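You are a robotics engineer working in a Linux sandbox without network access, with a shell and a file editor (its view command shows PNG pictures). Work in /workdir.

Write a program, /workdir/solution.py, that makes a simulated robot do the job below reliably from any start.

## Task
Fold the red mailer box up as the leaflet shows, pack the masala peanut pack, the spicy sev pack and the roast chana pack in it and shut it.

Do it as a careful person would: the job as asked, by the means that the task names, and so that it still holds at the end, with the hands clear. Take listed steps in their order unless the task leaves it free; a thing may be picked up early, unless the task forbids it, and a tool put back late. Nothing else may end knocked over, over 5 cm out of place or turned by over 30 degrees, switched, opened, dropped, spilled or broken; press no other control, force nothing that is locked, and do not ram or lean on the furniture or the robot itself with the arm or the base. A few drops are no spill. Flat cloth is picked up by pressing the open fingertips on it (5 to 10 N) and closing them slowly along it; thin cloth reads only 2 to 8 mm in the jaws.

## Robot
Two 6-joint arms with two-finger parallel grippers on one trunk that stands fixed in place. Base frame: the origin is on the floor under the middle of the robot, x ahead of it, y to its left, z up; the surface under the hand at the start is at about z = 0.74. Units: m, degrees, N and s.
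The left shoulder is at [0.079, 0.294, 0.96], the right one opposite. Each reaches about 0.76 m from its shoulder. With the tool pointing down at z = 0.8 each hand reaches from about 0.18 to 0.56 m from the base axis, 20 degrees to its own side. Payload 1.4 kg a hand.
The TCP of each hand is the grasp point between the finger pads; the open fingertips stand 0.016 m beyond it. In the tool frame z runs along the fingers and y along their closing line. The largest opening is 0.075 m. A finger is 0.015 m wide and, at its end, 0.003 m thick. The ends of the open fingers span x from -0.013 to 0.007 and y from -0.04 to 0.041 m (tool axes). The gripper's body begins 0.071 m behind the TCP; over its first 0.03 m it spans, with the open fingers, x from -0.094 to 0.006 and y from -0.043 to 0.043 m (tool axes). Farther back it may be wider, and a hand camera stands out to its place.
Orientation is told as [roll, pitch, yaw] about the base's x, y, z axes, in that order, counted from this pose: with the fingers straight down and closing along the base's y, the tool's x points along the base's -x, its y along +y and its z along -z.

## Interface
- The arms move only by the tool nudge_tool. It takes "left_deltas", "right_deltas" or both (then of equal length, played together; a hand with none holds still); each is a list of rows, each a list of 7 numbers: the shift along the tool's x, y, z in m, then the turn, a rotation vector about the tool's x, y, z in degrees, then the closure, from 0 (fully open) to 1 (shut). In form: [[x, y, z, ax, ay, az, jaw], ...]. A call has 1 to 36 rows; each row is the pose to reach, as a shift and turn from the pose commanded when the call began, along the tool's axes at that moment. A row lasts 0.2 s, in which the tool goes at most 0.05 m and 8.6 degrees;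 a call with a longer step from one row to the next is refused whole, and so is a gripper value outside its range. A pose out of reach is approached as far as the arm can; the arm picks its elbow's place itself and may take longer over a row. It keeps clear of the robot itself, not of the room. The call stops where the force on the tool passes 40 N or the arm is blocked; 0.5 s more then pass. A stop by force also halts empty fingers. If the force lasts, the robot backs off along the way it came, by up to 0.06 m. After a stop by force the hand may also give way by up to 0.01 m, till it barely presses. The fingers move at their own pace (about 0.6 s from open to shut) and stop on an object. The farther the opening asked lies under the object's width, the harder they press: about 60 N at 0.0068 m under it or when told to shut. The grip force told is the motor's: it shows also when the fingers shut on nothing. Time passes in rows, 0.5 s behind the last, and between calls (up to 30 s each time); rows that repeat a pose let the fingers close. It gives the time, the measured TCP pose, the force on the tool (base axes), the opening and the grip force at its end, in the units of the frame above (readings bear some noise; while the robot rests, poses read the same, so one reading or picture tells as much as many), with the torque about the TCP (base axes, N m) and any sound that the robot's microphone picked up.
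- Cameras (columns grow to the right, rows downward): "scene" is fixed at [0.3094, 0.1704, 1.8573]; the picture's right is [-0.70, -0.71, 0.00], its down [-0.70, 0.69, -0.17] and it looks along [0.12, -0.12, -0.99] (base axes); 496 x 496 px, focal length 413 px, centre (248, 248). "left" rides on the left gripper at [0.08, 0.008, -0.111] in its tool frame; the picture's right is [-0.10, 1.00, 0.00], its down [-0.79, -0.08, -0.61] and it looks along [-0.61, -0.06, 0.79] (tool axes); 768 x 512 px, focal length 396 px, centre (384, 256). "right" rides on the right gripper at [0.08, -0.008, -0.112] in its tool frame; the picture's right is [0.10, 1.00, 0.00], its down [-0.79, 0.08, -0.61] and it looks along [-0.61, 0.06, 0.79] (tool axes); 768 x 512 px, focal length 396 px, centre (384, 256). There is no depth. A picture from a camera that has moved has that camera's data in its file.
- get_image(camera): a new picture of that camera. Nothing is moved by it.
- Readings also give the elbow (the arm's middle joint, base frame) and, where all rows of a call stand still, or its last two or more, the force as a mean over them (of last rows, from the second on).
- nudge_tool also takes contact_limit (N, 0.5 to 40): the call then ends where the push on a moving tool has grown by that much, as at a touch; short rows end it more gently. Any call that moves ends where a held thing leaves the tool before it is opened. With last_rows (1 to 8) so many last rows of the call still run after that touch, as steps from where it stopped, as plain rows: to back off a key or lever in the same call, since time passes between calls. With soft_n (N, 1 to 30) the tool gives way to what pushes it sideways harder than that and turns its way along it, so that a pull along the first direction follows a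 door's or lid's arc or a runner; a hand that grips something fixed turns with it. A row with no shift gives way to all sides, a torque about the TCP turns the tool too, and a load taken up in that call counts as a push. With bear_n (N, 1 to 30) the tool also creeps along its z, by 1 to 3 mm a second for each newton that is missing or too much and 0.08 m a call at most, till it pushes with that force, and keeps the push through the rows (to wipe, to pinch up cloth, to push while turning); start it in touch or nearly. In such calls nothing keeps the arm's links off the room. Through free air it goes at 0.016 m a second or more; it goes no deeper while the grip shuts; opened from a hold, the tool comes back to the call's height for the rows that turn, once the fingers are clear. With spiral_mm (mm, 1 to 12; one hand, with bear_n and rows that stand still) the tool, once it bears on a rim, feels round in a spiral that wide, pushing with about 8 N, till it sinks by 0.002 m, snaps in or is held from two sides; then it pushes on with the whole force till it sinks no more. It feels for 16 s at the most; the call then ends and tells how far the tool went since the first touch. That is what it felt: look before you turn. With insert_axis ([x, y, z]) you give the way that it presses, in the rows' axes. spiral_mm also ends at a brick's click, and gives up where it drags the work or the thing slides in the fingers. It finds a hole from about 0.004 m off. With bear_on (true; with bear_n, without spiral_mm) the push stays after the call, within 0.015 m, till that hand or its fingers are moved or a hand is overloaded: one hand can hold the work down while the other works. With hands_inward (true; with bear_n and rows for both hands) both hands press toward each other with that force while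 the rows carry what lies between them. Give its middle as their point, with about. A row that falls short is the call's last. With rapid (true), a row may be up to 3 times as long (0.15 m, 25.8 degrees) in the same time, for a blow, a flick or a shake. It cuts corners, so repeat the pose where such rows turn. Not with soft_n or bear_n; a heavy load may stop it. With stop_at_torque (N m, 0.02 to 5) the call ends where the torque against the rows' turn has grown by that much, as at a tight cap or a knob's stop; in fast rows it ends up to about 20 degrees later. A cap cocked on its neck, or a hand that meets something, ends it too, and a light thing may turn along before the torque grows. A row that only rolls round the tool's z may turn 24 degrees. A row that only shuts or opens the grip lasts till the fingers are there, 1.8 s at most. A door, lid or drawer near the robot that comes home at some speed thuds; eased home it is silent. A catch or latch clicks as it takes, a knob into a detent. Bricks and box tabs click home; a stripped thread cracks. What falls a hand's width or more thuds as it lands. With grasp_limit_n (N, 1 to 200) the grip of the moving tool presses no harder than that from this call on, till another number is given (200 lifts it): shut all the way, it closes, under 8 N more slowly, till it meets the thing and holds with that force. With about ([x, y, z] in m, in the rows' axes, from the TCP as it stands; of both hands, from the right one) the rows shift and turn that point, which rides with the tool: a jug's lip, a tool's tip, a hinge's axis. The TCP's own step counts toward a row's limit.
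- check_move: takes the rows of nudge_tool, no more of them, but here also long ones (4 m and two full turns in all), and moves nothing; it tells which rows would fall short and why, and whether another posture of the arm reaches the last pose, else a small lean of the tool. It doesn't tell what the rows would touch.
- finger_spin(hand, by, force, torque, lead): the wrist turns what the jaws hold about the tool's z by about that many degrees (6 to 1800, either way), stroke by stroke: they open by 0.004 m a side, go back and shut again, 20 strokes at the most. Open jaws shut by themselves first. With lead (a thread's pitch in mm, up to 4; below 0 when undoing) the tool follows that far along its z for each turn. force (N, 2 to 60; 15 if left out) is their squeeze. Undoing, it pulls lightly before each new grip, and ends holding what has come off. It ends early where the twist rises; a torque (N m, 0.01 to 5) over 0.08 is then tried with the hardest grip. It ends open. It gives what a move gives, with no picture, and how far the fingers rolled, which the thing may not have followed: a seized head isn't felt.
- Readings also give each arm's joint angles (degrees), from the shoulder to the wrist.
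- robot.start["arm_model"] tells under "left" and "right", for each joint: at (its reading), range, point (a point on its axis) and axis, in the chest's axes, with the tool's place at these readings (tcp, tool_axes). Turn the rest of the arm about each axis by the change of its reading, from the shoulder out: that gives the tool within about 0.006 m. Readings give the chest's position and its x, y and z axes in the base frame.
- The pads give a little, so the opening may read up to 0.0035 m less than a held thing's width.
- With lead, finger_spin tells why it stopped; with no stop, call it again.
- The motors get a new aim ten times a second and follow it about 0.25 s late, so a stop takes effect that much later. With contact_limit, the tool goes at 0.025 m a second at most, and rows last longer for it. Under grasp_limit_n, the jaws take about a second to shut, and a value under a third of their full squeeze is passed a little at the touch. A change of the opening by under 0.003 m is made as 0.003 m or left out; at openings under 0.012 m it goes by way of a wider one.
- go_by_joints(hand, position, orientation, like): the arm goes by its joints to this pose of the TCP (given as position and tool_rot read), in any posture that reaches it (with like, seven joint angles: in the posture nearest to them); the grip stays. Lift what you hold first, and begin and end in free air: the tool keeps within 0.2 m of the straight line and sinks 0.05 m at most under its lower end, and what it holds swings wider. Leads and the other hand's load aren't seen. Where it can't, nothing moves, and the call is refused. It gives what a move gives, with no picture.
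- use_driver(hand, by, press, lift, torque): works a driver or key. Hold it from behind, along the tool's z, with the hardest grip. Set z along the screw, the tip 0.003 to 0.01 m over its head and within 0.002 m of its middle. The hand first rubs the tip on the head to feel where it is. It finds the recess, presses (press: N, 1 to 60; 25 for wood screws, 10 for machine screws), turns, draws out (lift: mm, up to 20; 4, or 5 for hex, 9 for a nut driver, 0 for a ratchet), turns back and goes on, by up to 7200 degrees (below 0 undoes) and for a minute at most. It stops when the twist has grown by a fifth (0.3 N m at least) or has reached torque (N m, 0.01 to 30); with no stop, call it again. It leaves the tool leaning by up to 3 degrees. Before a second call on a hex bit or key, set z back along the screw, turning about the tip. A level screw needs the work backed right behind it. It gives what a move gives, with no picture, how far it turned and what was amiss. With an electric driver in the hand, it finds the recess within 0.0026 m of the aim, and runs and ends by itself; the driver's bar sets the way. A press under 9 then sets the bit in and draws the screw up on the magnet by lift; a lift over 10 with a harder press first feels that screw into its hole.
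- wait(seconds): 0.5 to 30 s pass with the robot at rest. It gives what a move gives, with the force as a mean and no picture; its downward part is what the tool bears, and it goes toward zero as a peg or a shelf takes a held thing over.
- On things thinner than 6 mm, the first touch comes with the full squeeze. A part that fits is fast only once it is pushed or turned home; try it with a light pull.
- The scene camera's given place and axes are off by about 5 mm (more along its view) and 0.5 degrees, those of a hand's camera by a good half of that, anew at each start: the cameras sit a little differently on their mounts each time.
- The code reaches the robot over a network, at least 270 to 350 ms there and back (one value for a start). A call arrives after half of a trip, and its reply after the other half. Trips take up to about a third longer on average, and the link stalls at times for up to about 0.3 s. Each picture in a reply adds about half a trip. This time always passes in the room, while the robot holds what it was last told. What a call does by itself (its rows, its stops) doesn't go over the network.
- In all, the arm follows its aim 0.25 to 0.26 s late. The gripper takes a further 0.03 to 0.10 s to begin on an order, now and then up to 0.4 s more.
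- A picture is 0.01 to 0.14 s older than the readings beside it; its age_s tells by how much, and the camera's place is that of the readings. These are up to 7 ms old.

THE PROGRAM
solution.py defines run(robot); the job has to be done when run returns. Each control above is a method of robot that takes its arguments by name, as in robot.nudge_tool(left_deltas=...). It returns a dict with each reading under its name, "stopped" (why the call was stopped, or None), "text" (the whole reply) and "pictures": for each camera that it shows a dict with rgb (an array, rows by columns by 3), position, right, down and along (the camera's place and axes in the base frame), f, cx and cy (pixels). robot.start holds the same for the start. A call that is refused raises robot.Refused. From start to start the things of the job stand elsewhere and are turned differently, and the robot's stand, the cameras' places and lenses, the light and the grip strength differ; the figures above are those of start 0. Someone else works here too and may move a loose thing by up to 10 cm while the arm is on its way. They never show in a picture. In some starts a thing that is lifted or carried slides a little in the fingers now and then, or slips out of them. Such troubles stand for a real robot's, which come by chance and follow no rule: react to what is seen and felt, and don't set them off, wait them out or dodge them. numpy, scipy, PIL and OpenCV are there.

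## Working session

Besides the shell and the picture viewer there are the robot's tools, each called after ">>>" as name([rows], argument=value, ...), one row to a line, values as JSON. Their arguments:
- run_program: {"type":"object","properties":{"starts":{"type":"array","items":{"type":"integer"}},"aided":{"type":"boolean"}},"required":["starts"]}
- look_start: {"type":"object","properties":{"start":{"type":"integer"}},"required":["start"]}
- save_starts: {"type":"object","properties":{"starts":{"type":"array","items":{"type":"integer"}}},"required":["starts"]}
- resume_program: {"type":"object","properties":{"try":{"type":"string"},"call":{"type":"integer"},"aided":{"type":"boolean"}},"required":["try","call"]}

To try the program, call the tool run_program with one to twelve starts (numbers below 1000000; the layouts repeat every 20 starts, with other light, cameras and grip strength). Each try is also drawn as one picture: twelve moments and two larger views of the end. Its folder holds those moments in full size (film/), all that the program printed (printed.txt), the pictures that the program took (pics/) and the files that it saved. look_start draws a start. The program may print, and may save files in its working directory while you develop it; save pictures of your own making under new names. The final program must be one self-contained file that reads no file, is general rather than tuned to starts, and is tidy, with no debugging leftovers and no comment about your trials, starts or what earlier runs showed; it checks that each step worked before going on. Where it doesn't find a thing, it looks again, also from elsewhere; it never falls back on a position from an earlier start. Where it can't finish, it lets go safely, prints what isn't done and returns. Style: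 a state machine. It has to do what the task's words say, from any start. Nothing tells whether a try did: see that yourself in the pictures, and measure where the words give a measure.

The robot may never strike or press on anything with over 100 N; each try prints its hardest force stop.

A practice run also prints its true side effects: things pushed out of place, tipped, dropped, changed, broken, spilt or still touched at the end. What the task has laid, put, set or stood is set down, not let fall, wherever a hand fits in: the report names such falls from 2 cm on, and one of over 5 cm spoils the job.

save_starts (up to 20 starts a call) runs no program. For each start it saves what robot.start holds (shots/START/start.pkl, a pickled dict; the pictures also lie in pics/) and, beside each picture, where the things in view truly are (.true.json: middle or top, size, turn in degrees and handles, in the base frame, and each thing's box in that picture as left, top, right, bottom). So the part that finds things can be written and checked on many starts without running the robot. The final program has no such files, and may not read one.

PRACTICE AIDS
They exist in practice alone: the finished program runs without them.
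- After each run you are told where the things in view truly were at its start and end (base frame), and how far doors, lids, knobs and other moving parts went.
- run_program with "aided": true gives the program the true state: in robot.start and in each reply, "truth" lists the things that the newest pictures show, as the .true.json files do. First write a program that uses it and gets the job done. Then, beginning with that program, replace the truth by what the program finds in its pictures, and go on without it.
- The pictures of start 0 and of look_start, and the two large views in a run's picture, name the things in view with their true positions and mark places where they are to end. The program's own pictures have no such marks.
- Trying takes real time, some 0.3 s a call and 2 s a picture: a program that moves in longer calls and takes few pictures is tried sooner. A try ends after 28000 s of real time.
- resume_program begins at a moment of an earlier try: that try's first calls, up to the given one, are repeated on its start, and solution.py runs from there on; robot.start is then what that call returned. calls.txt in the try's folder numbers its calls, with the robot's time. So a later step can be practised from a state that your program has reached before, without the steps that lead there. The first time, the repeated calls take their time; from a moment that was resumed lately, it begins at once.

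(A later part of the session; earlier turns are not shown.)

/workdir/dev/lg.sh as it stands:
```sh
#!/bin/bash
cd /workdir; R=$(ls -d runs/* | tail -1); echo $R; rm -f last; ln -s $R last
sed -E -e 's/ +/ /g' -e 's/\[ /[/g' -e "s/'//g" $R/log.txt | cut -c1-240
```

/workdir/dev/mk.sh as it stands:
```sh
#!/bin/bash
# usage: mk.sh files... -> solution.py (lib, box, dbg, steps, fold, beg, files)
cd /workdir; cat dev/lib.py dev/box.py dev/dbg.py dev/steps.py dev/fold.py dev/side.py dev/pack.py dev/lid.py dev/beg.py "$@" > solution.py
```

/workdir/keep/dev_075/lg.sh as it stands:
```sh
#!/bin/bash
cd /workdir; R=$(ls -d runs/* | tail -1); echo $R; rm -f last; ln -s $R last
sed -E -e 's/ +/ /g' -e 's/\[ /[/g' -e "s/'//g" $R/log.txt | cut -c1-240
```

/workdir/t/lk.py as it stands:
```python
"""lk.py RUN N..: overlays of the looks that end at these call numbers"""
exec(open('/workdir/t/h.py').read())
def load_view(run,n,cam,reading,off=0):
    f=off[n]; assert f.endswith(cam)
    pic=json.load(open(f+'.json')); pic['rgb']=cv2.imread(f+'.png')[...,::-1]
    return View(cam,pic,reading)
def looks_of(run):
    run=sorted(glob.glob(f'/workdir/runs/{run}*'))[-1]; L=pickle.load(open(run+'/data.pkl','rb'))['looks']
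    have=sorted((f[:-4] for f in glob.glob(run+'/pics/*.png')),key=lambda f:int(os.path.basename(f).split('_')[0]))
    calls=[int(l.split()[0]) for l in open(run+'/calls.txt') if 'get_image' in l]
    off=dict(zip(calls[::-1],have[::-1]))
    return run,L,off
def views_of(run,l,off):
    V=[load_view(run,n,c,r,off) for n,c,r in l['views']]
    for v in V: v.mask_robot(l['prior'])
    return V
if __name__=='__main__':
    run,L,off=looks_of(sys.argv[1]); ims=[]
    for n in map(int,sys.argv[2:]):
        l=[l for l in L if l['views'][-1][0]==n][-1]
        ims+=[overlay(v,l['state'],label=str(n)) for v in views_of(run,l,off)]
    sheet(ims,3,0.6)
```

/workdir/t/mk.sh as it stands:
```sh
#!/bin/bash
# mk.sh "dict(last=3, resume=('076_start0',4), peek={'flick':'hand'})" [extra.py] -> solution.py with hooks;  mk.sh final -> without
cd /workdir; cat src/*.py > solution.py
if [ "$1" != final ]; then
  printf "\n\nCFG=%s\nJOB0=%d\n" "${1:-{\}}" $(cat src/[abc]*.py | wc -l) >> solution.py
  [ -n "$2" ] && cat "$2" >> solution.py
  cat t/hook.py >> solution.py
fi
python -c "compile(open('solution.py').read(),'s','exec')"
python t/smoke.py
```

```bash
cd /workdir; cat src/c_see.py
```

```text
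# -------------------------------------------------------------------------------------- seeing

def chart_blank():
    """A map of the flat blank's panels, and points all round them: panel, place, way out, cut or not."""
    chart, rows = np.full((600, 600), -1, np.int32), []
    for k, outline in enumerate(OUTLINES):
        cv2.fillPoly(chart, [np.round((outline[:, :2] + 300) * 16).astype(np.int32)], k, shift=4)
    for k, outline in enumerate(OUTLINES):
        ahead = np.roll(outline, -1, 0)
        up = EZ * np.sign(np.cross(outline, ahead).sum(0)[2])
        for a, b in zip(outline, ahead):
            n, out = int(np.linalg.norm(b - a) / 6), np.cross(unit(b - a), up)
            for p in a + np.outer((np.arange(n) + 0.5) / max(n, 1), b - a):
                x, y, _ = np.round(p + 2 * out + 300).astype(int)
                rows.append((k, p, out, chart[y, x] < 0))
    return chart, *map(np.array, zip(*rows))


def carries(name, panel):
    """Whether the panel moves with the crease of that name."""
    return panel is not None and (panel == name or carries(name, PANELS[panel][0]))


def corners(x, y, z):
    return np.array(np.meshgrid(x, y, z), float).reshape(3, -1).T


OUTLINES = [np.c_[outline, np.zeros(len(outline))] for _, _, outline in PANELS.values()]
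CHART, RIM_PANEL, RIM, RIM_OUT, RIM_CUT = chart_blank()
CARRIED = np.array([[carries(name, panel) for name in CREASES] for panel in NAMES])
BALL = np.array([unit(v) for v in corners(*[(-1, 0, 1)] * 3) if v.any()])
FINGER = np.r_[corners((-6, 6), (0, 3), 16), corners(-80, (0, 8), -45), corners(6, (0, 24), -45),
               corners((-95, 6), (0, 24), -58)]
GRIPPER = (corners((-95, 8), (-46, 46), (-60, -88)), corners((-74, -14), (-30, 30), (-85, -195)),
           np.r_[corners((66, 102), (-24, 24), (-133, -100)), corners(-15, (-6, 6), -120)])
FINGER_ENDS = np.array([(5, -39.5, 16), (5, 39.5, 16)])

# What a look estimates, as parts of one vector: each camera's seat on its mount (shift and turn),
# each arm's joint offsets, their play at that moment, the pose of the box and its creases.
MOUNT = {'scene': slice(0, 6), 'left': slice(6, 12), 'right': slice(12, 18)}
OFFSET = {'left': slice(18, 24), 'right': slice(24, 30)}
LASTING = 30
POSE, ANGLES = slice(30, 36), slice(36, 36 + len(CREASES))
PLAY = vec(0.3, 0.25, 0.3, 0.5, 0.5, 0.5)
DRIFT = np.diag(np.r_[np.zeros(18), PLAY, PLAY] ** 2) / 16


class View:
    """A picture: where its camera is said to be, how red each pixel is, and which the robot hides."""

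    def __init__(self, camera, picture, reading):
        self.camera, self.reading = camera, reading
        self.rgb = cv2.GaussianBlur(picture['rgb'].astype(np.float32), (0, 0), 0.8)
        r, g, b = self.rgb.transpose(2, 0, 1)
        self.red = np.clip((r - g - np.abs(g - b)) / (r + 12), 0, 1)
        self.f, self.centre = picture['f'], vec(picture['cx'], picture['cy']) - 0.5
        self.seat = vec(*picture['position']) * 1000, np.c_[picture['right'], picture['down'], picture['along']]
        if camera in HANDS:
            p, R = read_pose(reading, camera)
            self.seat = R.T @ (self.seat[0] - p), R.T @ self.seat[1]
        self.scale = 4 if camera in HANDS else 1

    def mounted(self, state):
        """The camera's place and axes on what carries it."""
        (at, axes), error = self.seat, state[MOUNT[self.camera]]
        return at + axes @ error[:3], axes @ turn(error[3:])

    def eye(self, state, play=0):
        """The camera's place and axes in the room."""
        at, axes = self.mounted(state)
        if self.camera not in HANDS:
            return at, axes
        p, R = true_pose(self.reading, self.camera, state[OFFSET[self.camera]] + play)
        return p + R @ at, R @ axes

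    def pixels(self, points, eye):
        seen = (points - eye[0]) @ eye[1]
        return self.centre + self.f * seen[..., :2] / np.maximum(seen[..., 2:], 5)

    def rays(self, pixels, eye):
        return np.c_[(pixels - self.centre) / self.f, np.ones(len(pixels))] @ eye[1].T

    def on_level(self, pixel, eye, z):
        ray = self.rays([pixel], eye)[0]
        return eye[0] + ray * (z - eye[0][2]) / ray[2]

    def mask_robot(self, state):
        """Mark the pixels that the arms may hide, and weigh the others as card or not card."""
        eye, self.hidden = self.eye(state), np.zeros(self.red.shape, np.uint8)
        for hand in HANDS:
            p, R = true_pose(self.reading, hand, state[OFFSET[hand]])
            finger = FINGER + (0, self.reading[hand + '_grip_width'] * 500, 0)
            parts = [p + part @ R.T for part in (finger, finger * (1, -1, 1), *GRIPPER)]
            joints, axes = forward(hand, read_joints(self.reading, hand))[2:]
            joints[5] += 70 * SIDE[hand] * axes[4]  # the wrist's motor
            parts += [np.r_[a + 45 * BALL, b + 45 * BALL] for a, b in zip(joints[1:], joints[2:])]
            for part in parts[:3] if hand == self.camera else parts:
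                part = (part[:, None] + BALL * (2.5 if hand == self.camera else 10)).reshape(-1, 3)
                part = part[(part - eye[0]) @ eye[1][:, 2] > 12]
                if len(part) > 2:
                    cv2.fillConvexPoly(self.hidden, cv2.convexHull(self.pixels(part, eye).astype(np.int32)), 1)
        self.weight = cv2.resize(np.clip((self.red - 0.33) * 8, -1, 1) * (1 - self.hidden), None,
                                 fx=1 / self.scale, fy=1 / self.scale, interpolation=cv2.INTER_AREA)

    def shadow(self, outlines, eye):
        """The small picture's pixels that these flat shapes cover."""
        image = np.zeros(self.weight.shape, np.uint8)
        pixels = ((self.pixels(np.concatenate(outlines), eye) + 0.5) / self.scale - 0.5) * 8
        for polygon in np.split(np.clip(pixels, -3e4, 3e4).astype(np.int32), np.cumsum([*map(len, outlines)])[:-1]):
            cv2.fillPoly(image, [polygon], 1, shift=3)
        return image

    def cover(self, outlines, eye):
        """How well the shapes cover what is red and nothing else."""
        return float(np.vdot(self.shadow(outlines, eye), self.weight))

    def red_ends(self, pixels, ways, reach):
        """How far out from each pixel the red ends, and whether it does so clearly."""
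        steps = np.arange(-reach - 3, reach + 4.0)
        x, y = (pixels[:, None] + steps[:, None] * ways[:, None]).transpose(2, 0, 1)
        red = np.minimum(map_coordinates(self.red, (y, x), order=1, mode='nearest'), 0.55)
        hidden = map_coordinates(self.hidden, (y, x), order=0, cval=1)
        drop = (red[:, :-4] + red[:, 1:-3] - red[:, 3:-1] - red[:, 4:]) / 2
        drop *= (hidden[:, :-4] + hidden[:, 4:] == 0) & (red[:, :-4] > 0.3)
        best = 1 + np.argmax((drop * (1 - 0.4 * (steps[2:-2] / reach) ** 2))[:, 1:-1], 1)
        before, peak, after = (drop[np.arange(len(best)), best + k] for k in (-1, 0, 1))
        fine = np.clip((before - after) / np.minimum(2 * (before - 2 * peak + after), -1e-3), -1, 1)
        return steps[best + 2] + fine, peak > 0.17

    def fingertip(self, near):
        """The pixel at which a dark finger, coming from the picture's lower edge, ends."""
        left, top = near.astype(int) - (30, 28)
        patch = self.rgb[top:top + 80, left:left + 60].max(2)
        dark, bright = np.percentile(patch[65:], 20), np.median(patch[:30])
        labels = cv2.connectedComponents((patch < (dark + bright) / 2).astype(np.uint8))[1]
        rows, columns = np.nonzero(labels == 1 + np.argmax(np.bincount(labels[65:].ravel(), minlength=2)[1:]))
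        if bright < 1.3 * dark or len(rows) < 300 or rows.min() < 2:
            return None
        end = rows < rows.min() + 4
        return (left + columns[end].mean(), top + rows.min()) if 10 < end.sum() < 60 else None


class Shape:
    """The panels of the box in the room, as a state vector has them."""

    def __init__(self, state):
        x, y, yaw, lift, roll, tip = state[POSE]
        frames = fold(dict(zip(CREASES, state[ANGLES]))).values()
        self.origin, self.R = vec(x, y, TABLE + lift), rot(EZ, yaw) @ turn(vec(roll, tip, 0))
        self.heel = self.origin + rot(EZ, yaw) @ EX * HALF_X
        self.turns = self.R @ np.array([R for R, _ in frames])
        self.shifts = self.heel + (np.array([t for _, t in frames]) - EX * HALF_X) @ self.R.T

    def outlines(self):
        return [(flat + EZ * CARD / 2) @ R.T + t for flat, R, t in zip(OUTLINES, self.turns, self.shifts)]

    def faces(self, at):
        """The height, in the flat blank, of the face that each panel turns to this place."""
        return np.where(np.sum((at - self.shifts) * self.turns[:, :, 2], 1) > CARD / 2, CARD, 0)

    def first_hit(self, at, rays):
        """How far along each ray it first meets the card."""
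        start, ways = np.einsum('kj,kji->ki', at - self.shifts, self.turns)[:, None], rays @ self.turns
        far = (self.faces(at)[:, None] - start[..., 2]) / (ways[..., 2] + 1e-9)
        x, y, _ = np.clip(np.round(start + far[..., None] * ways + 300), 0, 599).astype(int).transpose(2, 0, 1)
        return np.where((CHART[y, x] == np.arange(len(NAMES))[:, None]) & (far > 0), far, np.inf).min(0)

    def edges(self, view, eye):
        """The rim points where red should end in this view: panel, place, pixel and way out."""
        def placed(flat):
            return np.einsum('nij,nj->ni', self.turns[RIM_PANEL], flat) + self.shifts[RIM_PANEL]

        face = np.outer(self.faces(eye[0])[RIM_PANEL], EZ)
        points = placed(RIM + face)
        pixels, depth = view.pixels(points, eye), (points - eye[0]) @ eye[1][:, 2]
        along, out, rim = (view.pixels(placed(RIM + to), eye) - pixels
                           for to in (face + np.cross(EZ, RIM_OUT), face + RIM_OUT, CARD * EZ - face))
        ways = along[:, ::-1] * (1, -1) / (np.linalg.norm(along, axis=1)[:, None] + 1e-9)
        ways *= np.sign(np.sum(out * ways, 1))[:, None]
        k = np.flatnonzero((depth > 30) & np.all((pixels > 4) & (pixels < 2 * view.centre - 4), 1))
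        k = k[view.hidden[pixels[k, 1].astype(int), pixels[k, 0].astype(int)] == 0]
        cuts = k[RIM_CUT[k]]  # a brown cut edge close in front of a point would be taken for it
        veiled = (cdist(pixels[k], pixels[cuts]) < 4) & (depth[k, None] > depth[cuts] + 20)
        k = k[~veiled.any(1) & (np.linalg.norm(along[k], axis=1) > 0.15)]
        spread = np.sum(out * ways, 1)[k] + 0.02
        by = np.maximum(2.5, 1.6 * spread)
        within, beyond = (self.first_hit(eye[0], view.rays(pixels[k] + s * by[:, None] * ways[k], eye))
                          for s in (-1, 1))
        cut_shows = RIM_CUT[k] & (np.sum(rim * ways, 1)[k] > 2) & (beyond > depth[k])
        k = k[(np.abs(within - depth[k]) < by / spread + 3) & (np.isinf(beyond) | cut_shows)]
        return RIM_PANEL[k], points[k], pixels[k], ways[k]

    def twists(self):
        """How the panels move with each number of the pose and with each crease."""
        turns = [twist(R @ point + t, R @ axis)
                 for (point, axis), R, t in zip(CREASES.values(), self.turns[1:], self.shifts[1:])]
        pose = [slide(EX), slide(EY), twist(self.origin, EZ), slide(EZ),
                twist(self.heel, self.R[:, 0]), twist(self.heel, self.R[:, 1])]
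        return np.array(pose).T, np.array(turns).T


def slide(way):
    return np.r_[way, 0, 0, 0]


def twist(point, axis):
    return np.radians(np.r_[np.cross(point, axis), axis])


def pulls(view, eye, points, ways):
    """How far each point's pixel goes along its way for a unit slide or twist of the point."""
    seen = (points - eye[0]) @ eye[1]
    slope = np.c_[ways, -np.sum(ways * seen[:, :2], 1) / seen[:, 2]] * view.f / seen[:, 2:] @ eye[1].T
    return np.c_[slope, np.cross(points, slope)], view.f / seen[:, 2]


def mount_twists(eye):
    return np.array([slide(axis) for axis in eye[1].T] + [twist(eye[0], axis) for axis in eye[1].T]).T


def climb(score, start, spread, tries, rng):
    """Improve a vector by random steps in one or two of its numbers at a time."""
    best, top = start, score(start)
    free = np.flatnonzero(spread)
    for _ in range(tries):
        trial, k = best.copy(), rng.choice(free, rng.integers(1, 3))
        trial[k] += rng.normal(size=len(k)) * spread[k] * rng.choice((0.15, 0.5, 1.5))
        value = score(trial)
        if value > top:
            best, top = trial, value
    return best


# The merit of a fit counts the red pixels that it covers and the edge points that it meets or misses.
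Fit = namedtuple('Fit', 'match merit stray state covariance')
CLEARLY = 150


class Eyes:
    """Fits the folded blank to pictures, and learns on the way how cameras and joints are off."""

    def __init__(self, robot, arms, box):
        self.robot, self.arms, self.box = robot, arms, box
        self.rng = np.random.default_rng(0)
        self.errors = np.zeros(LASTING)
        hand_mount, joints = (3, 3, 5, 0.3, 0.3, 0.3), (1, 1, 1.3, 2.5, 2.5, 2.5)
        self.covariance = np.diag(np.r_[5, 5, 9, 0.5, 0.5, 0.5, hand_mount, hand_mount, joints, joints] ** 2)
        self.doubt, self.expected, self.views = dict.fromkeys(CREASES, 0.3), {}, {}

    def take(self, camera):
        view = View(camera, self.robot.get_image(camera=camera)['pictures'][camera], self.arms.reading)
        view.mask_robot(self.errors)
        return view

    def expect(self, angles, doubt=15):
        """Note where some creases should be after the coming moves, and by how much they may not be."""
        self.expected.update(angles)
        self.doubt.update(dict.fromkeys(angles, doubt))

    def know(self, angles, doubt):
        """Note where the fingers have felt some creases to be."""
        self.box.angles.update(angles)
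        self.expect(angles, doubt)

    def priors(self, slip, tilt):
        """State and spread as expected; after a big fold also as if it had come off by half or not at all."""
        seen, hoped, doubt = (vec(*values.values()) for values in (
            self.box.angles, {**self.box.angles, **self.expected}, self.doubt))
        shapes, change = [(hoped, doubt)], np.abs(hoped - seen)
        if change.max() > 40:
            shapes += [(angles, np.maximum(doubt, 25 * (change > 10))) for angles in ((seen + hoped) / 2, seen)]
        for angles, doubt in shapes:
            back = angles[list(CREASES).index('back')]
            tip = back / 2 * (4 < back < 45)  # the lid's weight may tip the box onto its back wall
            yield (np.r_[self.errors, self.box.pose, 0, 0, tip, angles],
                   np.r_[slip, slip, slip / 2, tilt, tilt, max(tilt, 1.4 * tip), doubt])

    def free_fit(self, views, prior, spread):
        """Fit, and set panels free whose edges are not where they should be, as long as that helps."""
        best = self.fit(views, prior, spread)
        while best.stray.any():
            spread = np.maximum(spread, np.r_[np.zeros(6), 20 * best.stray[1:] + 10 * CARRIED[best.stray].any(0)])
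            fit = self.fit(views, prior, spread)
            if fit.merit < best.merit + CLEARLY or fit.match < best.match:
                break
            best = fit
        return best

    def best_fit(self, views, priors):
        """The fit from the first prior, unless another one is clearly better."""
        first, *others = (self.free_fit(views, *prior) for prior in priors)
        return max([first] + [fit for fit in others if fit.merit > first.merit + CLEARLY], key=lambda fit: fit.merit)

    def look(self, *cameras, slip=5, tilt=0.2):
        """Bring the box up to date, and return how far it was from where it was taken to be."""
        views, before = [self.take(camera) for camera in cameras], self.box.pose
        fit = self.best_fit(views, self.priors(slip, tilt))
        if fit.match < 0.65:
            if 'scene' not in cameras:
                views.insert(0, self.take('scene'))
            moved = [(self.search(views[0], prior, 140, 45), spread) for prior, spread in self.priors(8, tilt)]
            fit = self.best_fit(views, [*self.priors(slip, tilt), *moved])
        self.accept(views, fit, 0.45)
        return np.linalg.norm((self.box.pose - before) * (1, 1, 2))

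    def find_blank(self, camera):
        """Find the flat blank anywhere in a camera's picture."""
        view, (prior, spread) = self.take(camera), next(self.priors(8, 0.1))
        prior[POSE][:2] = 400, 170
        for reach in (500, 60):
            prior = self.search(view, prior, reach, 180)
        self.accept([view], self.fit([view], prior, spread), 0.6)

    def accept(self, views, fit, least):
        if fit.match < least:
            raise Trouble('the box is not to be made out')
        self.errors, self.covariance = fit.state[:LASTING], fit.covariance[:LASTING, :LASTING] + DRIFT
        self.expected, self.views = {}, {view.camera: view for view in views}
        for view, play in zip(views, fit.state[ANGLES.stop:].reshape(-1, 6)):
            if view.camera in HANDS:
                self.arms.offset[view.camera] = fit.state[OFFSET[view.camera]] + play
        self.box.place(*fit.state[POSE][:3])
        for name, angle, doubt in zip(CREASES, fit.state[ANGLES], np.diag(fit.covariance)[ANGLES] ** 0.5):
            self.box.angles[name] = angle
            self.doubt[name] = max(doubt, min(self.doubt[name], 3))

    def search(self, view, state, reach, degrees):
        """The state with the box shifted and turned to where it covers the red best."""
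        eye, place, found = view.eye(state), vec(*state[POSE][:2], TABLE), []
        margin = int(reach * view.f / np.linalg.norm(place - eye[0]) / view.scale)
        weight, middle = np.pad(view.weight, margin), view.pixels(place, eye)
        for yaw in np.arange(-degrees, degrees + 1, 5):
            trial = state.copy()
            trial[POSE][2] = (trial[POSE][2] + yaw + 180) % 360 - 180
            shadow = view.shadow(Shape(trial).outlines(), eye).astype(np.float32)
            shift = np.subtract(cv2.minMaxLoc(cv2.matchTemplate(weight, shadow, cv2.TM_CCORR))[3], margin)
            trial[POSE][:2] = view.on_level(middle + shift * view.scale, eye, TABLE)[:2]
            found.append((view.cover(Shape(trial).outlines(), eye), trial))
        return max(found, key=lambda result: result[0])[1]

    def guess(self, views, prior, spread):
        """A rough state, from the red areas alone."""
        unsure = np.r_[np.diag(self.covariance) ** 0.5, spread]
        unsure[:OFFSET['left'].start] = 0
        for hand in set(HANDS) - {view.camera for view in views}:
            unsure[OFFSET[hand]] = 0
        unsure[unsure < 1] = 0

        def score(state):
            outlines = Shape(state).outlines()
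            strain = np.sum(np.log1p(((state - prior) / np.maximum(unsure, 1)) ** 2 / 2))
            return sum(view.cover(outlines, view.eye(state)) for view in views) - 16 * strain

        state = climb(score, prior, unsure, 400, self.rng)
        for k in ANGLES.start + np.flatnonzero(unsure[ANGLES] > 9):
            angles = np.clip(prior[k] + unsure[k] * np.linspace(-3, 3, 31), -60, 115)
            state = max([state] + [np.r_[state[:k], angle, state[k + 1:]] for angle in angles], key=score)
        return climb(score, state, unsure, 300, self.rng)

    def fit(self, views, prior, spread):
        """Move the model's edges onto those in the pictures; the share that gets there is the match."""
        size, plays = len(prior), np.zeros(6 * len(views))
        state, prior = np.r_[self.guess(views, prior, spread), plays], np.r_[prior, plays]
        known = np.diag(np.r_[np.ones(LASTING), spread, np.tile(PLAY, len(views))] ** -2.0)
        known[:LASTING, :LASTING] = np.linalg.inv(self.covariance)
        damping = np.zeros(len(state))
        damping[ANGLES] = 0.02
        for reach in (20, 14, 10, 7, 5, 4, 4):
            shape = Shape(state)
            found = [self.measure(view, shape, state, slice(size + 6 * k, size + 6 * k + 6), reach)
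                     for k, view in enumerate(views)]
            panel, slopes, misses, noise, clear = map(np.concatenate, zip(*found))
            step = np.zeros(len(state))
            for slack in (4, 4, 2, 1, 1, 1):
                left = (misses - slopes @ step) / noise
                weight = clear / (3 * noise * (1 + (left / slack) ** 2)) ** 2
                information = known + slopes.T @ (weight[:, None] * slopes)
                step = np.linalg.solve(information + np.diag(damping),
                                       slopes.T @ (weight * misses) + known @ (prior - state))
            state = state + step
        outlines, plays, met = Shape(state).outlines(), state[size:].reshape(-1, 6), clear & (np.abs(left) < 2)
        cover = sum(view.cover(outlines, view.eye(state, play)) for view, play in zip(views, plays))
        stray = np.bincount(panel, 0.4 - met, len(NAMES)) > 2
        return Fit(met.sum() / max(len(met), 30), cover + np.where(met, 6, -3).sum(), stray, state,
                   np.linalg.inv(information))

    def measure(self, view, shape, state, play, reach):
        """For each expected edge in a view: its panel, slopes by the state, miss, noise, and if it is clear."""
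        eye = view.eye(state, state[play])
        panel, points, pixels, ways = shape.edges(view, eye)
        pull, zoom = pulls(view, eye, points, ways)
        slopes = np.zeros((len(panel), len(state)))
        of_pose, of_creases = shape.twists()
        slopes[:, POSE], slopes[:, ANGLES] = pull @ of_pose, pull @ of_creases * CARRIED[panel]
        slopes[:, MOUNT[view.camera]] = -pull @ mount_twists(eye)
        if view.camera in HANDS:
            joints = forward(view.camera, read_joints(view.reading, view.camera))[2:]
            slopes[:, play] = slopes[:, OFFSET[view.camera]] = -pull @ np.array([*map(twist, *joints)]).T
        else:
            reach = max(3, reach // 3)
        misses, clear = view.red_ends(pixels, ways, reach)
        return panel, slopes, misses, np.hypot(max(0.6, reach / 5), 0.5 * zoom), clear

    def find_fingers(self, views):
        """Learn how a hand's camera sits from where the open fingertips are in its pictures."""
        view = views[0]
        for end in FINGER_ENDS:
            seat = view.mounted(self.errors)
            expected = view.pixels(end, seat)
            found = [pixel for pixel in (v.fingertip(expected) for v in views) if pixel is not None]
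            if found:
                slopes = np.zeros((2, LASTING))
                pull = pulls(view, seat, np.array([end, end]), np.eye(2))[0]
                slopes[:, MOUNT[view.camera]] = -pull @ mount_twists(seat)
                shared = self.covariance @ slopes.T
                gain = shared @ np.linalg.inv(slopes @ shared + 2 * np.eye(2))
                self.errors = self.errors + gain @ (np.median(found, 0) - expected)
                self.covariance = self.covariance - gain @ shared.T


# The colour of each pack, as a measure that is higher on it than on tray, table, box and the others.
TINTS = {'masala peanut pack': lambda r, g, b: np.minimum(r - g, 1.5 * (g - b)),
         'spicy sev pack': lambda r, g, b: g - b - np.abs(r - g),
         'roast chana pack': lambda r, g, b: g - np.maximum(r, b)}
PACK = corners((-39, 39), (-21, 21), (0, 18))
PLAN = np.stack(np.meshgrid(np.arange(180, 700.0), np.arange(-520, 480.0), TABLE + 22, indexing='ij'), -1)[:, :, 0]
COMPASS = np.array([(cosd(a), sind(a)) for a in range(0, 360, 10)])


def pack_spot(name, view, eye):
    """The places of the plan that have a pack's colour, and which of them border on the robot."""
    pixels = view.pixels(PLAN, eye).astype(np.float32)
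    rgb = cv2.remap(view.rgb, pixels, None, cv2.INTER_LINEAR)
    hidden = cv2.remap(view.hidden, pixels, None, cv2.INTER_NEAREST, borderValue=1)
    tint = np.maximum(TINTS[name](*rgb.transpose(2, 0, 1)) / (rgb.max(2) + 12), 0) * (1 - hidden)
    peak = np.unravel_index(cv2.GaussianBlur(tint, (0, 0), 10).argmax(), tint.shape)
    away = np.linalg.norm(PLAN - PLAN[peak], axis=2)
    inside, around = np.percentile(tint[away < 20], 70), np.percentile(tint[(away > 55) & (away < 70)], 75)
    mask = cv2.morphologyEx((tint > (inside + around) / 2).astype(np.uint8), cv2.MORPH_OPEN, np.ones((3, 3)))
    labels = cv2.connectedComponents(cv2.dilate(mask, np.ones((5, 5))))[1] * mask
    spot = labels == 1 + np.argmax(np.bincount(labels[away < 20], minlength=2)[1:])
    spot &= inside > max(0.22, around + 0.1)
    return PLAN[spot], cv2.dilate(hidden, np.ones((7, 7)))[spot] > 0


def pack_pose(name, view, eye):
    """The middle of a lying pack's underside and its heading, or None if it is not in plain view."""
    places, bordering = pack_spot(name, view, eye)
    if len(places) < 1500:
        return None
    reaches = places[:, :2] @ COMPASS.T
    free = ~bordering[reaches.argmax(0)]

    def misses(x):
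        """By how much the outline is off all round; x ends with the heading and the blur's margin."""
        rays = x[:3] + PACK @ rot(EZ, x[3]).T - eye[0]
        outline = eye[0] + rays * (places[0, 2] - eye[0][2]) / rays[:, 2:]
        return np.r_[((outline[:, :2] @ COMPASS.T).max(0) - x[4] - reaches.max(0)) * free,
                     (x[2] - TABLE - 6) / 1.5, 2 * x[4] - 1]

    best = min((least_squares(misses, np.r_[places.mean(0)[:2], TABLE + 6, yaw, 0.5], loss='soft_l1')
                for yaw in (0, 45, 90, 135)), key=lambda result: result.cost)
    if free.sum() < 28 or np.percentile(np.abs(best.fun[:-2]), 80) > 2.5:
        return None
    return best.x[:3], best.x[3]
```

```bash
cd /workdir; for s in 11 13 14; do echo "--- $s"; awk '/^== 14/{c++} c==1' runs/091_start$s/log.txt | head -24; done; ls runs/091_start13 runs/091_start13/film; ls runs/091_start13/pics | tail
```

```text
--- 11
== 14 shut the lid #462 t873 real1220
s #463 hover:104/touch_top:528 r at[ 15 -88 105] e[ 0 -1  0] w0
L #465 confirm:100/hover:105 sr 0.93 [423  71  28] d[-2.9  1.6  0.9] Rt85(92) Ri95(88)
m #466 touch_top:530/shut:708 r at[ 15 -87  68] e[0 0 8] w0
m #467 lean:123/shut:709 r at[ 14 -89  66] e[-1 -2 -2] w0
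m #468 lean:123/shut:710 r at[ 13 -91  63] e[-1 -1 -3] w0
s #469 shut:715 l at[121  10 242] e[-1  0  1] w60
m #470 shut:716 l at[123  11 202] e[ 1  1 -5] w60
m #471 shut:717 l at[-36  13 158] e[-3  3 -3] w60
m #472 shut:719 l at[-46  15 101] e[-5  5  4] w60
m #473 shut:721 l at[-46  10  79] e[3 0 6] w60
m #474 shut:722 l at[-3 13 71] e[ 4  3 -1] w75
m #475 shut:723 l at[-7 17 64] e[-1  7 -6] w75
m #476 shut:724 l at[ -1  12 150] e[ 0  2 -2] w74
m #477 lift:120/shut:725 r at[ 11 -91 106] e[-3  0 -2] w0
s #478 shut:726 l at[ 1 -1 43] e[ 1 -1 -2] w74
s #478 shut:726 r at[ 1  0 43] e[ 1  0 -2] w75
L #481 shut:727 slr 0.89 0.84 0.83 [423  70  27] d[-3.9 -0.2 -0.1] lid90 tuck87~4 Rt85(93) Ri95(86)
s #482 park:92/inspect:95 l at[140 345 208] e[1 0 3] w74
s #482 park:92/inspect:95 r at[-213 -208  203] e[-1  3 -2] w75
L #485 inspect:97 slr 0.92 [423  70  27] d[-3.6  0.5 -0.1] tuck87 Rt85(93) Ri95(86)
  PRINT The box is folded, packed and shut.
END
t920 real1283 calls485 off [-0.1  0.3  0.2  1.9 -0.7 -2. ] [ 0.6  0.   0.2  0.   1.  -1.6]
--- 13
== 14 shut the lid #438 t877 real1269
s #439 hover:104/touch_top:528 r at[ 14 -89 106] e[-1 -2  1] w0
L #441 confirm:100/hover:105 sr 0.86 [420  76  24] d[13.8  1.   0.2] Lfe85~30 Lbe89~30 Lw97(89) Lt89(82)~9 Li96~30
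m #442 touch_top:530/shut:708 r at[ 16 -88  68] e[ 1 -1  8] w0
m #443 lean:123/shut:709 r at[ 15 -90  67] e[-1 -2 -2] w0
m #444 lean:123/shut:710 r at[ 15 -93  65] e[-1 -3 -1] w0
s #445 shut:715 l at[146   9 235] e[-1 -1  7] w60
m #446 shut:716 l at[143  12 185] e[-4  2 -9] w60
m #447 shut:717 l at[-31  11 161] e[ 0  1 -1] w60
m #448 shut:719 l at[-45  11 103] e[-5  1  5] w60
m #449 shut:721 l at[-49   5  89] e[-1 -5 16] w60
m #450 shut:722 l at[-8 10 72] e[-2  0  0] w75
m #451 shut:723 l at[-9 12 70] e[-3  2  0] w75
m #452 shut:724 l at[ -3  11 148] e[-2  1 -4] w75
m #453 lift:120/shut:725 r at[ 14 -90 107] e[-1  2 -3] w0
s #454 shut:726 l at[ 3  1 46] e[3 1 1] w75
s #454 shut:726 r at[ 1  1 44] e[ 1  1 -1] w75
L #457 shut:727 slr 0.80 0.89 0.88 [418  93  14] d[12.4 -2.4  1.6] lid52 tuck55 Lfe86~30 Lbe90~30 Lw96(89) Lt89(82)~9 Li97~30
s #458 park:92/inspect:95 l at[ 52 344 206] e[-2 -1  1] w75
s #458 park:92/inspect:95 r at[-157 -277  204] e[ 1  2 -1] w75
L #461 inspect:97 slr 0.92 [417  94  13] d[10.9 -0.7  1.3] Lfe83~5 Lbe89~27 Lw96(89) Lt89(82)~9 Li99~11
--- 14
== 14 shut the lid #456 t886 real1258
s #457 hover:104/touch_top:528 r at[ 13 -90 107] e[-2 -2  2] w0
L #459 confirm:100/hover:105 sr 0.90 [418  65  25] d[-5.1  2.3  0.7] Rw92(86)
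m #460 touch_top:530/shut:708 r at[ 14 -87  68] e[-1  0  8] w0
m #461 lean:123/shut:709 r at[ 13 -89  66] e[-1 -1 -2] w0
m #462 lean:123/shut:710 r at[ 13 -91  63] e[-1 -3 -3] w0
s #463 shut:715 l at[129   9 239] e[ 0 -1  1] w60
m #464 shut:716 l at[129   8 198] e[ 0 -2 -5] w60
m #465 shut:717 l at[-35  11 160] e[-3  1 -1] w60
m #466 shut:719 l at[-46  14  98] e[-6  4  0] w60
m #467 shut:721 l at[-50  15  77] e[-2  5  4] w60
m #468 shut:722 l at[-6 14 74] e[0 4 2] w75
m #469 shut:723 l at[-8 15 72] e[-2  5  2] w75
m #470 shut:724 l at[ -2  13 149] e[-1  3 -3] w75
m #471 lift:120/shut:725 r at[ 13 -90 102] e[-1  1 -6] w0
s #472 shut:726 l at[ 2 -1 43] e[ 2 -1 -2] w75
s #472 shut:726 r at[ 0  0 43] e[ 0  0 -2] w75
L #475 shut:727 slr 0.71 0.89 0.89 [426  79  13] d[-8.6  1.2  1.9] lid55(53) tuck48 Rt85(94) Ri95(86)
s #476 park:92/inspect:95 l at[ 47 358 207] e[ 2 -2  2] w75
s #476 park:92/inspect:95 r at[-160 -263  203] e[-1  2 -2] w75
L #479 inspect:97 slr 0.93 [427  81  12] d[-8.1  2.6  1.2] Rt85(94) Ri95(86)
runs/091_start13:
calls.txt
data.pkl
film
film.png
log.txt
pics
printed.txt
solution.py
state0.pkl
state1.pkl
state10.pkl
state11.pkl
state12.pkl
state13.pkl
state14.pkl
state14_1.pkl
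state14_2.pkl
state14_3.pkl
state2.pkl
state3.pkl
state4.pkl
state5.pkl
state6.pkl
state7.pkl
state8.pkl
state9.pkl
state99.pkl
state99_1.pkl
state99_2.pkl
state99_3.pkl

runs/091_start13/film:
00_0s.png
01_77s.png
02_222s.png
03_338s.png
04_504s.png
05_641s.png
06_715s.png
07_792s.png
08_864s.png
09_928s.png
10_988s.png
11_1008s.png
529_scene.json
529_scene.png
530_left.json
530_left.png
540_scene.json
540_scene.png
541_left.json
541_left.png
542_right.json
542_right.png
```

```bash
cd /workdir; t/mk.sh "dict(resume=('091_start14',14),tries=1,peek={'shut':'scene'})"; cat t/lg.sh; cat t/sum.py | head -30
```

```text
Trouble while trying to shut the lid: the box has been moved
smoke ok
#!/bin/bash
# lg.sh [run prefix]: print a run's log
cd /workdir; R=$(ls -d runs/${1}* | tail -1); echo $R; rm -f last; ln -s $R last
sed -E -e 's/ +/ /g' -e 's/\[ /[/g' -e "s/'//g" $R/log.txt | cut -c1-260
"""sum.py N [M]: short summary of the logs of runs N..M"""
import sys,glob,re
lo=int(sys.argv[1]); hi=int(sys.argv[2]) if len(sys.argv)>2 else 999
for d in sorted(glob.glob('/workdir/runs/*')):
    n=int(d.split('/')[-1][:3])
    if not lo<=n<=hi: continue
    print('#####',d.split('/')[-1]); st=''; cl=0
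    try: lines=open(d+'/log.txt').read().split('\n')
    except OSError: continue
    D=[[float(x) for x in m.split()] for m in re.findall(r' d\[([^\]]*)\]',' '.join(lines))]; import numpy as np
    C=np.median(D,0) if D else np.zeros(3); print('  common',C.round(1),end=' ')
    for l in lines:
        l=re.sub(r' +',' ',l).replace('[ ','[').replace("'",'')
        if l.startswith('=='): st=l.split(' t')[0] if 0 else re.sub(r'== (\d+) .* (#\d+).*',r'<\1 \2>',l); print(st,end=' '); continue
        show=False
        if l.startswith('L'):
            m=re.search(r' [slr]+((?: \d\.\d\d)+)',l); ms=[float(x) for x in m[1].split()] if m else [0]
            dd=re.search(r'd\[([^\]]*)\]',l); e=[abs(float(x)-c) for x,c in zip(dd[1].split(),C)] if dd else [0,0,0]
            bad=[x for x in re.findall(r'(\w+?)(-?\d+)\((-?\d+)\)',l) if abs(int(x[1])-int(x[2]))>(14 if x[0] in('Lt','Li','Rt','Ri') or x[0][-1]=='e' else 7)]
            show=len(ms)>1 or ms[-1]<0.65 or max(e[:2])>6 or e[2]>3 or bad
        elif l.startswith(' !'): show='click' not in l and 'left the tool' not in l; l=l[:170]
        elif l[:2] in('m ','s '):
            e=[abs(int(x)) for x in re.search(r' e\[([^\]]*)\]',l)[1].split()]; show=max(e)>(22 if l[0]=='m' else 12)
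        elif l.startswith('j') or l.startswith(' SEE'): show=False
        else: show=bool(l.strip())
        if show: print("\n "+l[:200],end="")
    print()
```

>>> resume_program(try="091_start14", call=456, aided=true)

```text
start 14: the program ran to its end; ended at 940 s after 30 calls; force stops 0; side effects: none; picture: runs/092_start14/film.png
truly, at the start (base frame, m): red mailer box middle [0.382, 0.169, 0.741], turned -104.0 degrees; masala peanut pack middle [0.342, -0.178, 0.757], turned -101.0 degrees; red mailer box inside top [0.386, 0.168, 0.743], turned -104.0 degrees; spicy sev pack middle [0.417, -0.188, 0.757], turned -98.0 degrees; roast chana pack middle [0.493, -0.198, 0.757], turned -95.0 degrees; red mailer box right front ear middle [0.269, 0.079, 0.741], turned to -0.0 degrees (shut 90.0, open 0.0); red mailer box right outer wall middle [0.352, 0.047, 0.741], turned to -0.0 degrees (shut 90.0, open 0.0); pack tray middle [0.417, -0.188, 0.747], turned -98.0 degrees; red mailer box right wall top middle [0.343, 0.012, 0.741], turned to 0.0 degrees (shut 90.0, open 0.0); red mailer box front wall middle [0.296, 0.191, 0.741], turned to 0.0 degrees (shut 90.0, open 0.0); red mailer box right inner wall middle [0.335, -0.022, 0.741], turned to 0.0 degrees (shut 90.0, open 0.0); red mailer box right back ear middle [0.439, 0.037, 0.741], turned to 0.0 degrees (shut 90.0, open 0.0); red mailer box back wall middle [0.469, 0.148, 0.741], turned to -0.0 degrees (shut 90.0, open 0.0); red mailer box left front ear middle [0.325, 0.302, 0.741], turned to -0.0 degrees (shut 90.0, open 0.0); red mailer box left outer wall middle [0.413, 0.292, 0.741], turned to -0.0 degrees (shut 90.0, open 0.0); red mailer box right lid wing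 middle [0.528, 0.024, 0.741], turned to 0.0 degrees (shut 90.0, open 0.0)
truly, at the end (base frame, m): red mailer box middle [0.438, 0.077, 0.741], turned -80.0 degrees; masala peanut pack middle [0.429, 0.128, 0.752], turned -175.0 degrees; roast chana pack middle [0.434, 0.074, 0.752], turned -170.0 degrees; pack tray middle [0.417, -0.188, 0.747], turned -98.0 degrees; red mailer box right lid wing middle [0.448, -0.005, 0.819], turned to 89.0 degrees (shut 90.0, open 0.0); red mailer box right wall top middle [0.453, -0.012, 0.807], turned to 86.1 degrees (shut 90.0, open 0.0); red mailer box right outer wall middle [0.453, -0.015, 0.774], turned to 89.6 degrees (shut 90.0, open 0.0); red mailer box tuck flap middle [0.377, 0.067, 0.865], turned to 47.3 degrees (shut 90.0, open 0.0); red mailer box left wall top middle [0.423, 0.166, 0.807], turned to 82.8 degrees (shut 90.0, open 0.0); red mailer box left lid wing middle [0.421, 0.157, 0.819], turned to 89.9 degrees (shut 90.0, open 0.0); red mailer box left outer wall middle [0.422, 0.169, 0.774], turned to 89.6 degrees (shut 90.0, open 0.0); red mailer box left inner wall middle [0.424, 0.162, 0.775], turned to 96.5 degrees (shut 90.0, open 0.0); red mailer box lid middle [0.449, 0.079, 0.839], turned to 53.5 degrees (shut 90.0, open 0.0); red mailer box front wall middle [0.383, 0.068, 0.774], turned to 90.7 degrees (shut 90.0, open 0.0); red mailer box back wall middle [0.493, 0.086, 0.774], turned to 90.8 degrees (shut 90.0, open 0.0)
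truly, parts that move: red mailer box right front ear turns from 90 (shut) to 0 (open) degrees: -0 at the start, -76.3 to 164.9 on the way, 89.5 at the end; red mailer box right outer wall turns from 90 (shut) to 0 (open) degrees: -0 at the start, -0 to 90.4 on the way, 89.6 at the end; red mailer box right wall top turns from 90 (shut) to 0 (open) degrees: 0 at the start, 0 to 98.6 on the way, 86.1 at the end; red mailer box front wall turns from 90 (shut) to 0 (open) degrees: 0 at the start, -0.2 to 160.8 on the way, 90.7 at the end; red mailer box right inner wall turns from 90 (shut) to 0 (open) degrees: 0 at the start, 0 to 106.7 on the way, 93.3 at the end; red mailer box right back ear turns from 90 (shut) to 0 (open) degrees: 0 at the start, -73.6 to 168.2 on the way, 89.5 at the end; red mailer box back wall turns from 90 (shut) to 0 (open) degrees: -0 at the start, -0 to 159.7 on the way, 90.8 at the end; red mailer box left front ear turns from 90 (shut) to 0 (open) degrees: -0 at the start, -76.3 to 161 on the way, 89.5 at the end
Not done: shut the lid
```

```bash
cd /workdir; t/lg.sh 092
```

```text
runs/092_start14
== 14 shut the lid #456 t886 real1647
s #457 hover:104/touch_top:528 r at[14 -89 107] e[-1 -2 2] w0
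L #459 confirm:100/hover:105 sr 0.91 [418 65 25] d[-5.2 2.3 0.7] Rw92(86)
m #460 touch_top:530/shut:708 r at[15 -88 68] e[0 -1 8] w0
m #461 lean:123/shut:709 r at[14 -90 65] e[-1 -2 -2] w0
m #462 lean:123/shut:710 r at[13 -91 63] e[-1 -1 -3] w0
s #463 shut:715 l at[127 9 237] e[-2 -1 -1] w60
m #464 shut:716 l at[128 9 199] e[0 -1 -4] w60
 SEE #465 shut:716 [423. 63. 24. 0.] Rt86 Ro90 Ri93 Rbe90 tuck50 Rfe90 Rw86 back90 lid-33 front90 Lw90
m #466 shut:717 l at[-35 11 161] e[-3 1 0] w60
 SEE #467 shut:717 [423. 63. 24. 0.] Rt86 Rw87 Ro90 Ri93 tuck59 Rbe90 Rfe90 lid36 Lw90 back91 Lt83
m #468 shut:719 l at[-42 17 96] e[-2 7 -1] w60
 SEE #469 shut:719 [437. 69. 14. 0.] Rt86 Rw89 lid70 tuck83 Ro90 Ri93 Rbe90 Rfe90 Lw90 front90 Lt83
m #470 shut:721 l at[-47 17 76] e[2 7 3] w60
 SEE #471 shut:721 [437. 69. 14. 0.] Rt86 Rw89 lid80 tuck77 Ro90 Ri93 Rbe90 front90 Rfe90 Lw90 Lt83
m #472 shut:722 l at[-7 15 74] e[0 5 2] w75
 SEE #473 shut:722 [437. 69. 14. 0.] Rt86 tuck42 Rw89 front91 Ro90 Ri93 Rbe90 lid87 Rfe90 Lfe90 Lw90
m #474 shut:723 l at[-8 16 72] e[-2 6 2] w75
 SEE #475 shut:723 [437. 69. 14. 0.] Rt86 tuck38 Rw89 front91 Ro90 Ri93 Rbe90 lid87 Rfe90 Lfe90 Lw90
m #476 shut:724 l at[-2 12 149] e[0 2 -2] w75
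 SEE #477 shut:724 [437. 69. 14. 0.] Rt86 Rw89 tuck45 Ro90 Ri93 Rbe90 Rfe90 lid54 Lw90 front91 back91
m #478 lift:120/shut:725 r at[13 -91 104] e[-1 1 -4] w0
s #479 shut:726 l at[3 -1 44] e[3 -1 -1] w75
s #479 shut:726 r at[-1 1 43] e[-1 1 -2] w75
L #482 shut:727 slr 0.71 0.72 0.89 0.90 [429 79 11] d[-9.3 1.6 1.3] lid55 tuck50(47)
s #483 park:92/inspect:95 l at[34 360 207] e[1 -2 2] w75
s #483 park:92/inspect:95 r at[-155 -266 203] e[-1 2 -2] w75
L #486 inspect:97 slr 0.95 [430 80 11] d[-8.1 2.9 0.8] 
 PRINT Not done: shut the lid
END
t939 real1765 calls486 off [-0.8 0.5 -0.1 4.1 -0.5 1.4] [-0.1 0.5 -0. 0.4 -2.1 -4.2]
```

```bash
cd /workdir
cat t/wing.py; for s in 11 13 14 16 17 18 19 8; do echo "--- $s"; grep -E "fold_wing|inspect" runs/091_start$s/log.txt | awk '/fold_wing:6(0|1)/ {print} /^L/ && /[RL]w/ {print}' | grep -vE "^s|^j" | sed -E 's/ +/ /g' | cut -c1-110 | head -0; awk '/^== 8/{c=1} /^== 11/{c=0} c' runs/091_start$s/log.txt | grep -E "^m.*fold_wing:[0-9]+/|^L.*inspect" | sed -E 's/ +/ /g; s/fold_(right|left)_wing:[0-9]+//' | cut -c1-100 | grep -E "w(1[0-9]|[0-9])$|^L"; done
```

```text
exec(open('/workdir/t/lk.py').read().split("if __name__")[0])
for d in sorted(glob.glob(f'/workdir/runs/{sys.argv[1]}*')):
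    try: L=pickle.load(open(d+'/data.pkl','rb'))['looks']
    except OSError: continue
    print(d[-8:])
    for name in sys.argv[2:] or('left wing','right wing','lid'):
        out=[];last=None
        for l in L:
            e=l['state'][ANGLES][list(CREASES).index(name)]; t=l['truth'][0].get(name)
            if t is not None and abs(t)>20 and (last is None or abs(t-last[1])>1.5 or abs(e-last[0])>2.5): out.append(f"{l['tag'].split('/')[-1].split(':')[0]}#{l['views'][-1][0]} {e:.0f}({t:.0f})"); last=e,t
        if out: print('  ',name,*out)
--- 11
m #305 fold_wing:585/ r at[ 90 -49 125] e[ 1 -5 3] w12
m #306 fold_wing:589/ r at[ 95 -43 121] e[ 0 -3 4] w10
L #318 inspect:97 slr 0.95 [414 71 27] d[-2.4 1. 0. ] Rt85(92) Ri95(88)
m #334 fold_wing:585/ l at[ 96 48 123] e[7 5 2] w11
m #335 fold_wing:589/ l at[ 96 43 117] e[0 3 0] w10
L #344 inspect:97 slr 0.91 0.92 0.87 [435 84 24] d[-9.3 -2.4 0.7] lid-37 Lw93 Rt85(92) Ri95(88)
L #359 inspect:97/back_off:146 slr 0.95 [439 86 23] d[-4.6 0.3 0.3] front93(90) lid-36 tuck-1 Lw93 R
L #374 inspect:97/bring_box:248 slr 0.95 [420 70 28] d[-3.6 0.1 -0. ] Rt85(92) Ri95(88)
L #393 inspect:97 slr 0.97 0.96 0.94 [422 70 28] d[-3.3 0.8 0.8] front90 lid-31 tuck49 Rt85(92) Ri95
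--- 13
m #313 fold_wing:585/ r at[ 95 -48 124] e[ 5 -5 3] w12
m #314 fold_wing:589/ r at[ 98 -41 119] e[ 2 -1 2] w10
L #326 inspect:97 slr 0.95 [413 73 26] d[13.3 0.9 0.5] 
m #341 fold_wing:585/ l at[ 93 49 122] e[5 5 1] w10
m #342 fold_wing:589/ l at[ 95 43 118] e[1 3 1] w13
L #350 inspect:97 slr 0.91 0.91 0.86 [415 73 26] d[12. 1.6 0. ] lid-36 Lw97 Lo82(90) Lt85(82)~10 Li9
L #369 inspect:97 slr 0.88 0.88 0.78 0.88 [416 72 26] d[12.9 0.9 0.9] front90 lid-30 tuck49~4 Lo82(9
--- 14
m #331 fold_wing:585/ r at[ 88 -47 126] e[ 2 -4 3] w12
m #332 fold_wing:589/ r at[ 92 -40 123] e[0 0 4] w10
L #344 inspect:97 slr 0.95 [414 70 27] d[-6. 4.1 1. ] 
m #359 fold_wing:585/ l at[ 94 52 126] e[9 9 3] w11
m #360 fold_wing:589/ l at[ 91 42 120] e[-1 2 1] w10
L #368 inspect:97 slr 0.97 0.97 0.90 0.97 [415 67 26] d[-5.9 4. 1.3] lid-34 Lw93
L #387 inspect:97 slr 0.95 0.95 0.79 0.93 [417 66 25] d[-5.4 3.1 1.5] front90 lid-33 tuck49
--- 16
m #387 fold_wing:585/ r at[ 90 -47 126] e[ 2 -3 4] w12
m #388 fold_wing:589/ r at[ 95 -42 121] e[ 0 -2 4] w10
L #400 inspect:97 slr 0.92 0.93 [415 68 27] d[-10.2 6.6 1.8] Lt92(82)
m #415 fold_wing:585/ l at[ 90 47 123] e[1 3 2] w10
m #416 fold_wing:589/ l at[ 93 42 119] e[-2 2 2] w10
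L #424 inspect:97 slr 0.95 0.95 0.95 [419 67 26] d[-10.8 6.6 1.8] lid-39 Lw97 Lt94(82)
L #443 inspect:97 slr 0.95 0.92 0.81 0.81 [422 66 25] d[-10.6 6.4 1.3] front90 lid-37 tuck51 Lt94(82
--- 17
m #327 fold_wing:585/ r at[ 88 -47 126] e[ 2 -4 3] w12
m #328 fold_wing:589/ r at[ 92 -39 122] e[-1 1 4] w10
L #340 inspect:97 slr 0.93 [408 72 27] d[ 1.7 1.2 -0.1] Rw99~7 Rt85(92) Ri95(88)
m #355 fold_wing:585/ l at[ 91 51 124] e[5 7 1] w12
m #356 fold_wing:589/ l at[ 92 42 120] e[-1 2 2] w10
L #364 inspect:97 slr 0.98 0.97 0.94 [410 71 26] d[2.4 1.4 0.1] lid-31 Lw100 Rt85(92) Ri95(88)
L #383 inspect:97 slr 0.94 0.94 0.95 [412 71 26] d[2.6 2.1 0.6] front90 lid-27 tuck50 Rt85(92) Ri95(
--- 18
m #320 fold_wing:585/ r at[ 88 -47 126] e[ 0 -3 3] w12
m #321 fold_wing:589/ r at[ 93 -40 122] e[-1 0 4] w10
L #333 inspect:97 slr 0.92 [411 71 26] d[ 0.2 -1.3 -0.7] 
m #348 fold_wing:585/ l at[ 93 52 123] e[6 8 0] w10
m #349 fold_wing:589/ l at[ 93 43 118] e[1 3 0] w10
L #357 inspect:97 slr 0.94 0.94 0.91 [412 70 26] d[-0.1 -0.4 -0.2] lid-33 Lw94
L #376 inspect:97 slr 0.94 0.95 0.96 [412 69 26] d[-1.3 -1.1 -0.4] front90 lid-27 tuck51
--- 19
m #338 fold_wing:585/ r at[101 -53 125] e[11 -9 3] w12
m #339 fold_wing:589/ r at[ 98 -41 119] e[ 1 -1 3] w9
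L #351 inspect:97 slr 0.96 [412 74 27] d[0.4 3.7 0.5] 
m #366 fold_wing:585/ l at[ 92 50 123] e[3 6 2] w12
m #367 fold_wing:589/ l at[ 95 41 118] e[0 1 2] w10
L #375 inspect:97 slr 0.96 0.96 0.77 0.95 [414 73 26] d[1. 3.4 1. ] lid-37 Lw100
L #394 inspect:97 slr 0.96 0.95 0.85 0.71 [414 72 26] d[1. 3.1 0.6] front90 lid-31 tuck49~4
--- 8
m #291 fold_wing:585/ r at[ 85 -44 128] e[2 0 3] w12
m #292 fold_wing:589/ r at[ 89 -40 124] e[-1 0 3] w8
L #304 inspect:97 slr 0.92 [411 70 27] d[-5.7 -4.4 -0.9] Rw97~7
m #319 fold_wing:585/ l at[ 87 48 125] e[3 4 1] w12
m #320 fold_wing:589/ l at[ 89 42 120] e[-1 2 0] w10
L #328 inspect:97 slr 0.93 0.94 0.78 0.93 [415 69 27] d[-5.5 -4.6 -0.3] lid-28 Lw100
L #347 inspect:97 slr 0.92 0.92 0.82 0.92 [416 68 26] d[-5.7 -4.9 -0.6] front90 lid-27 tuck50
```

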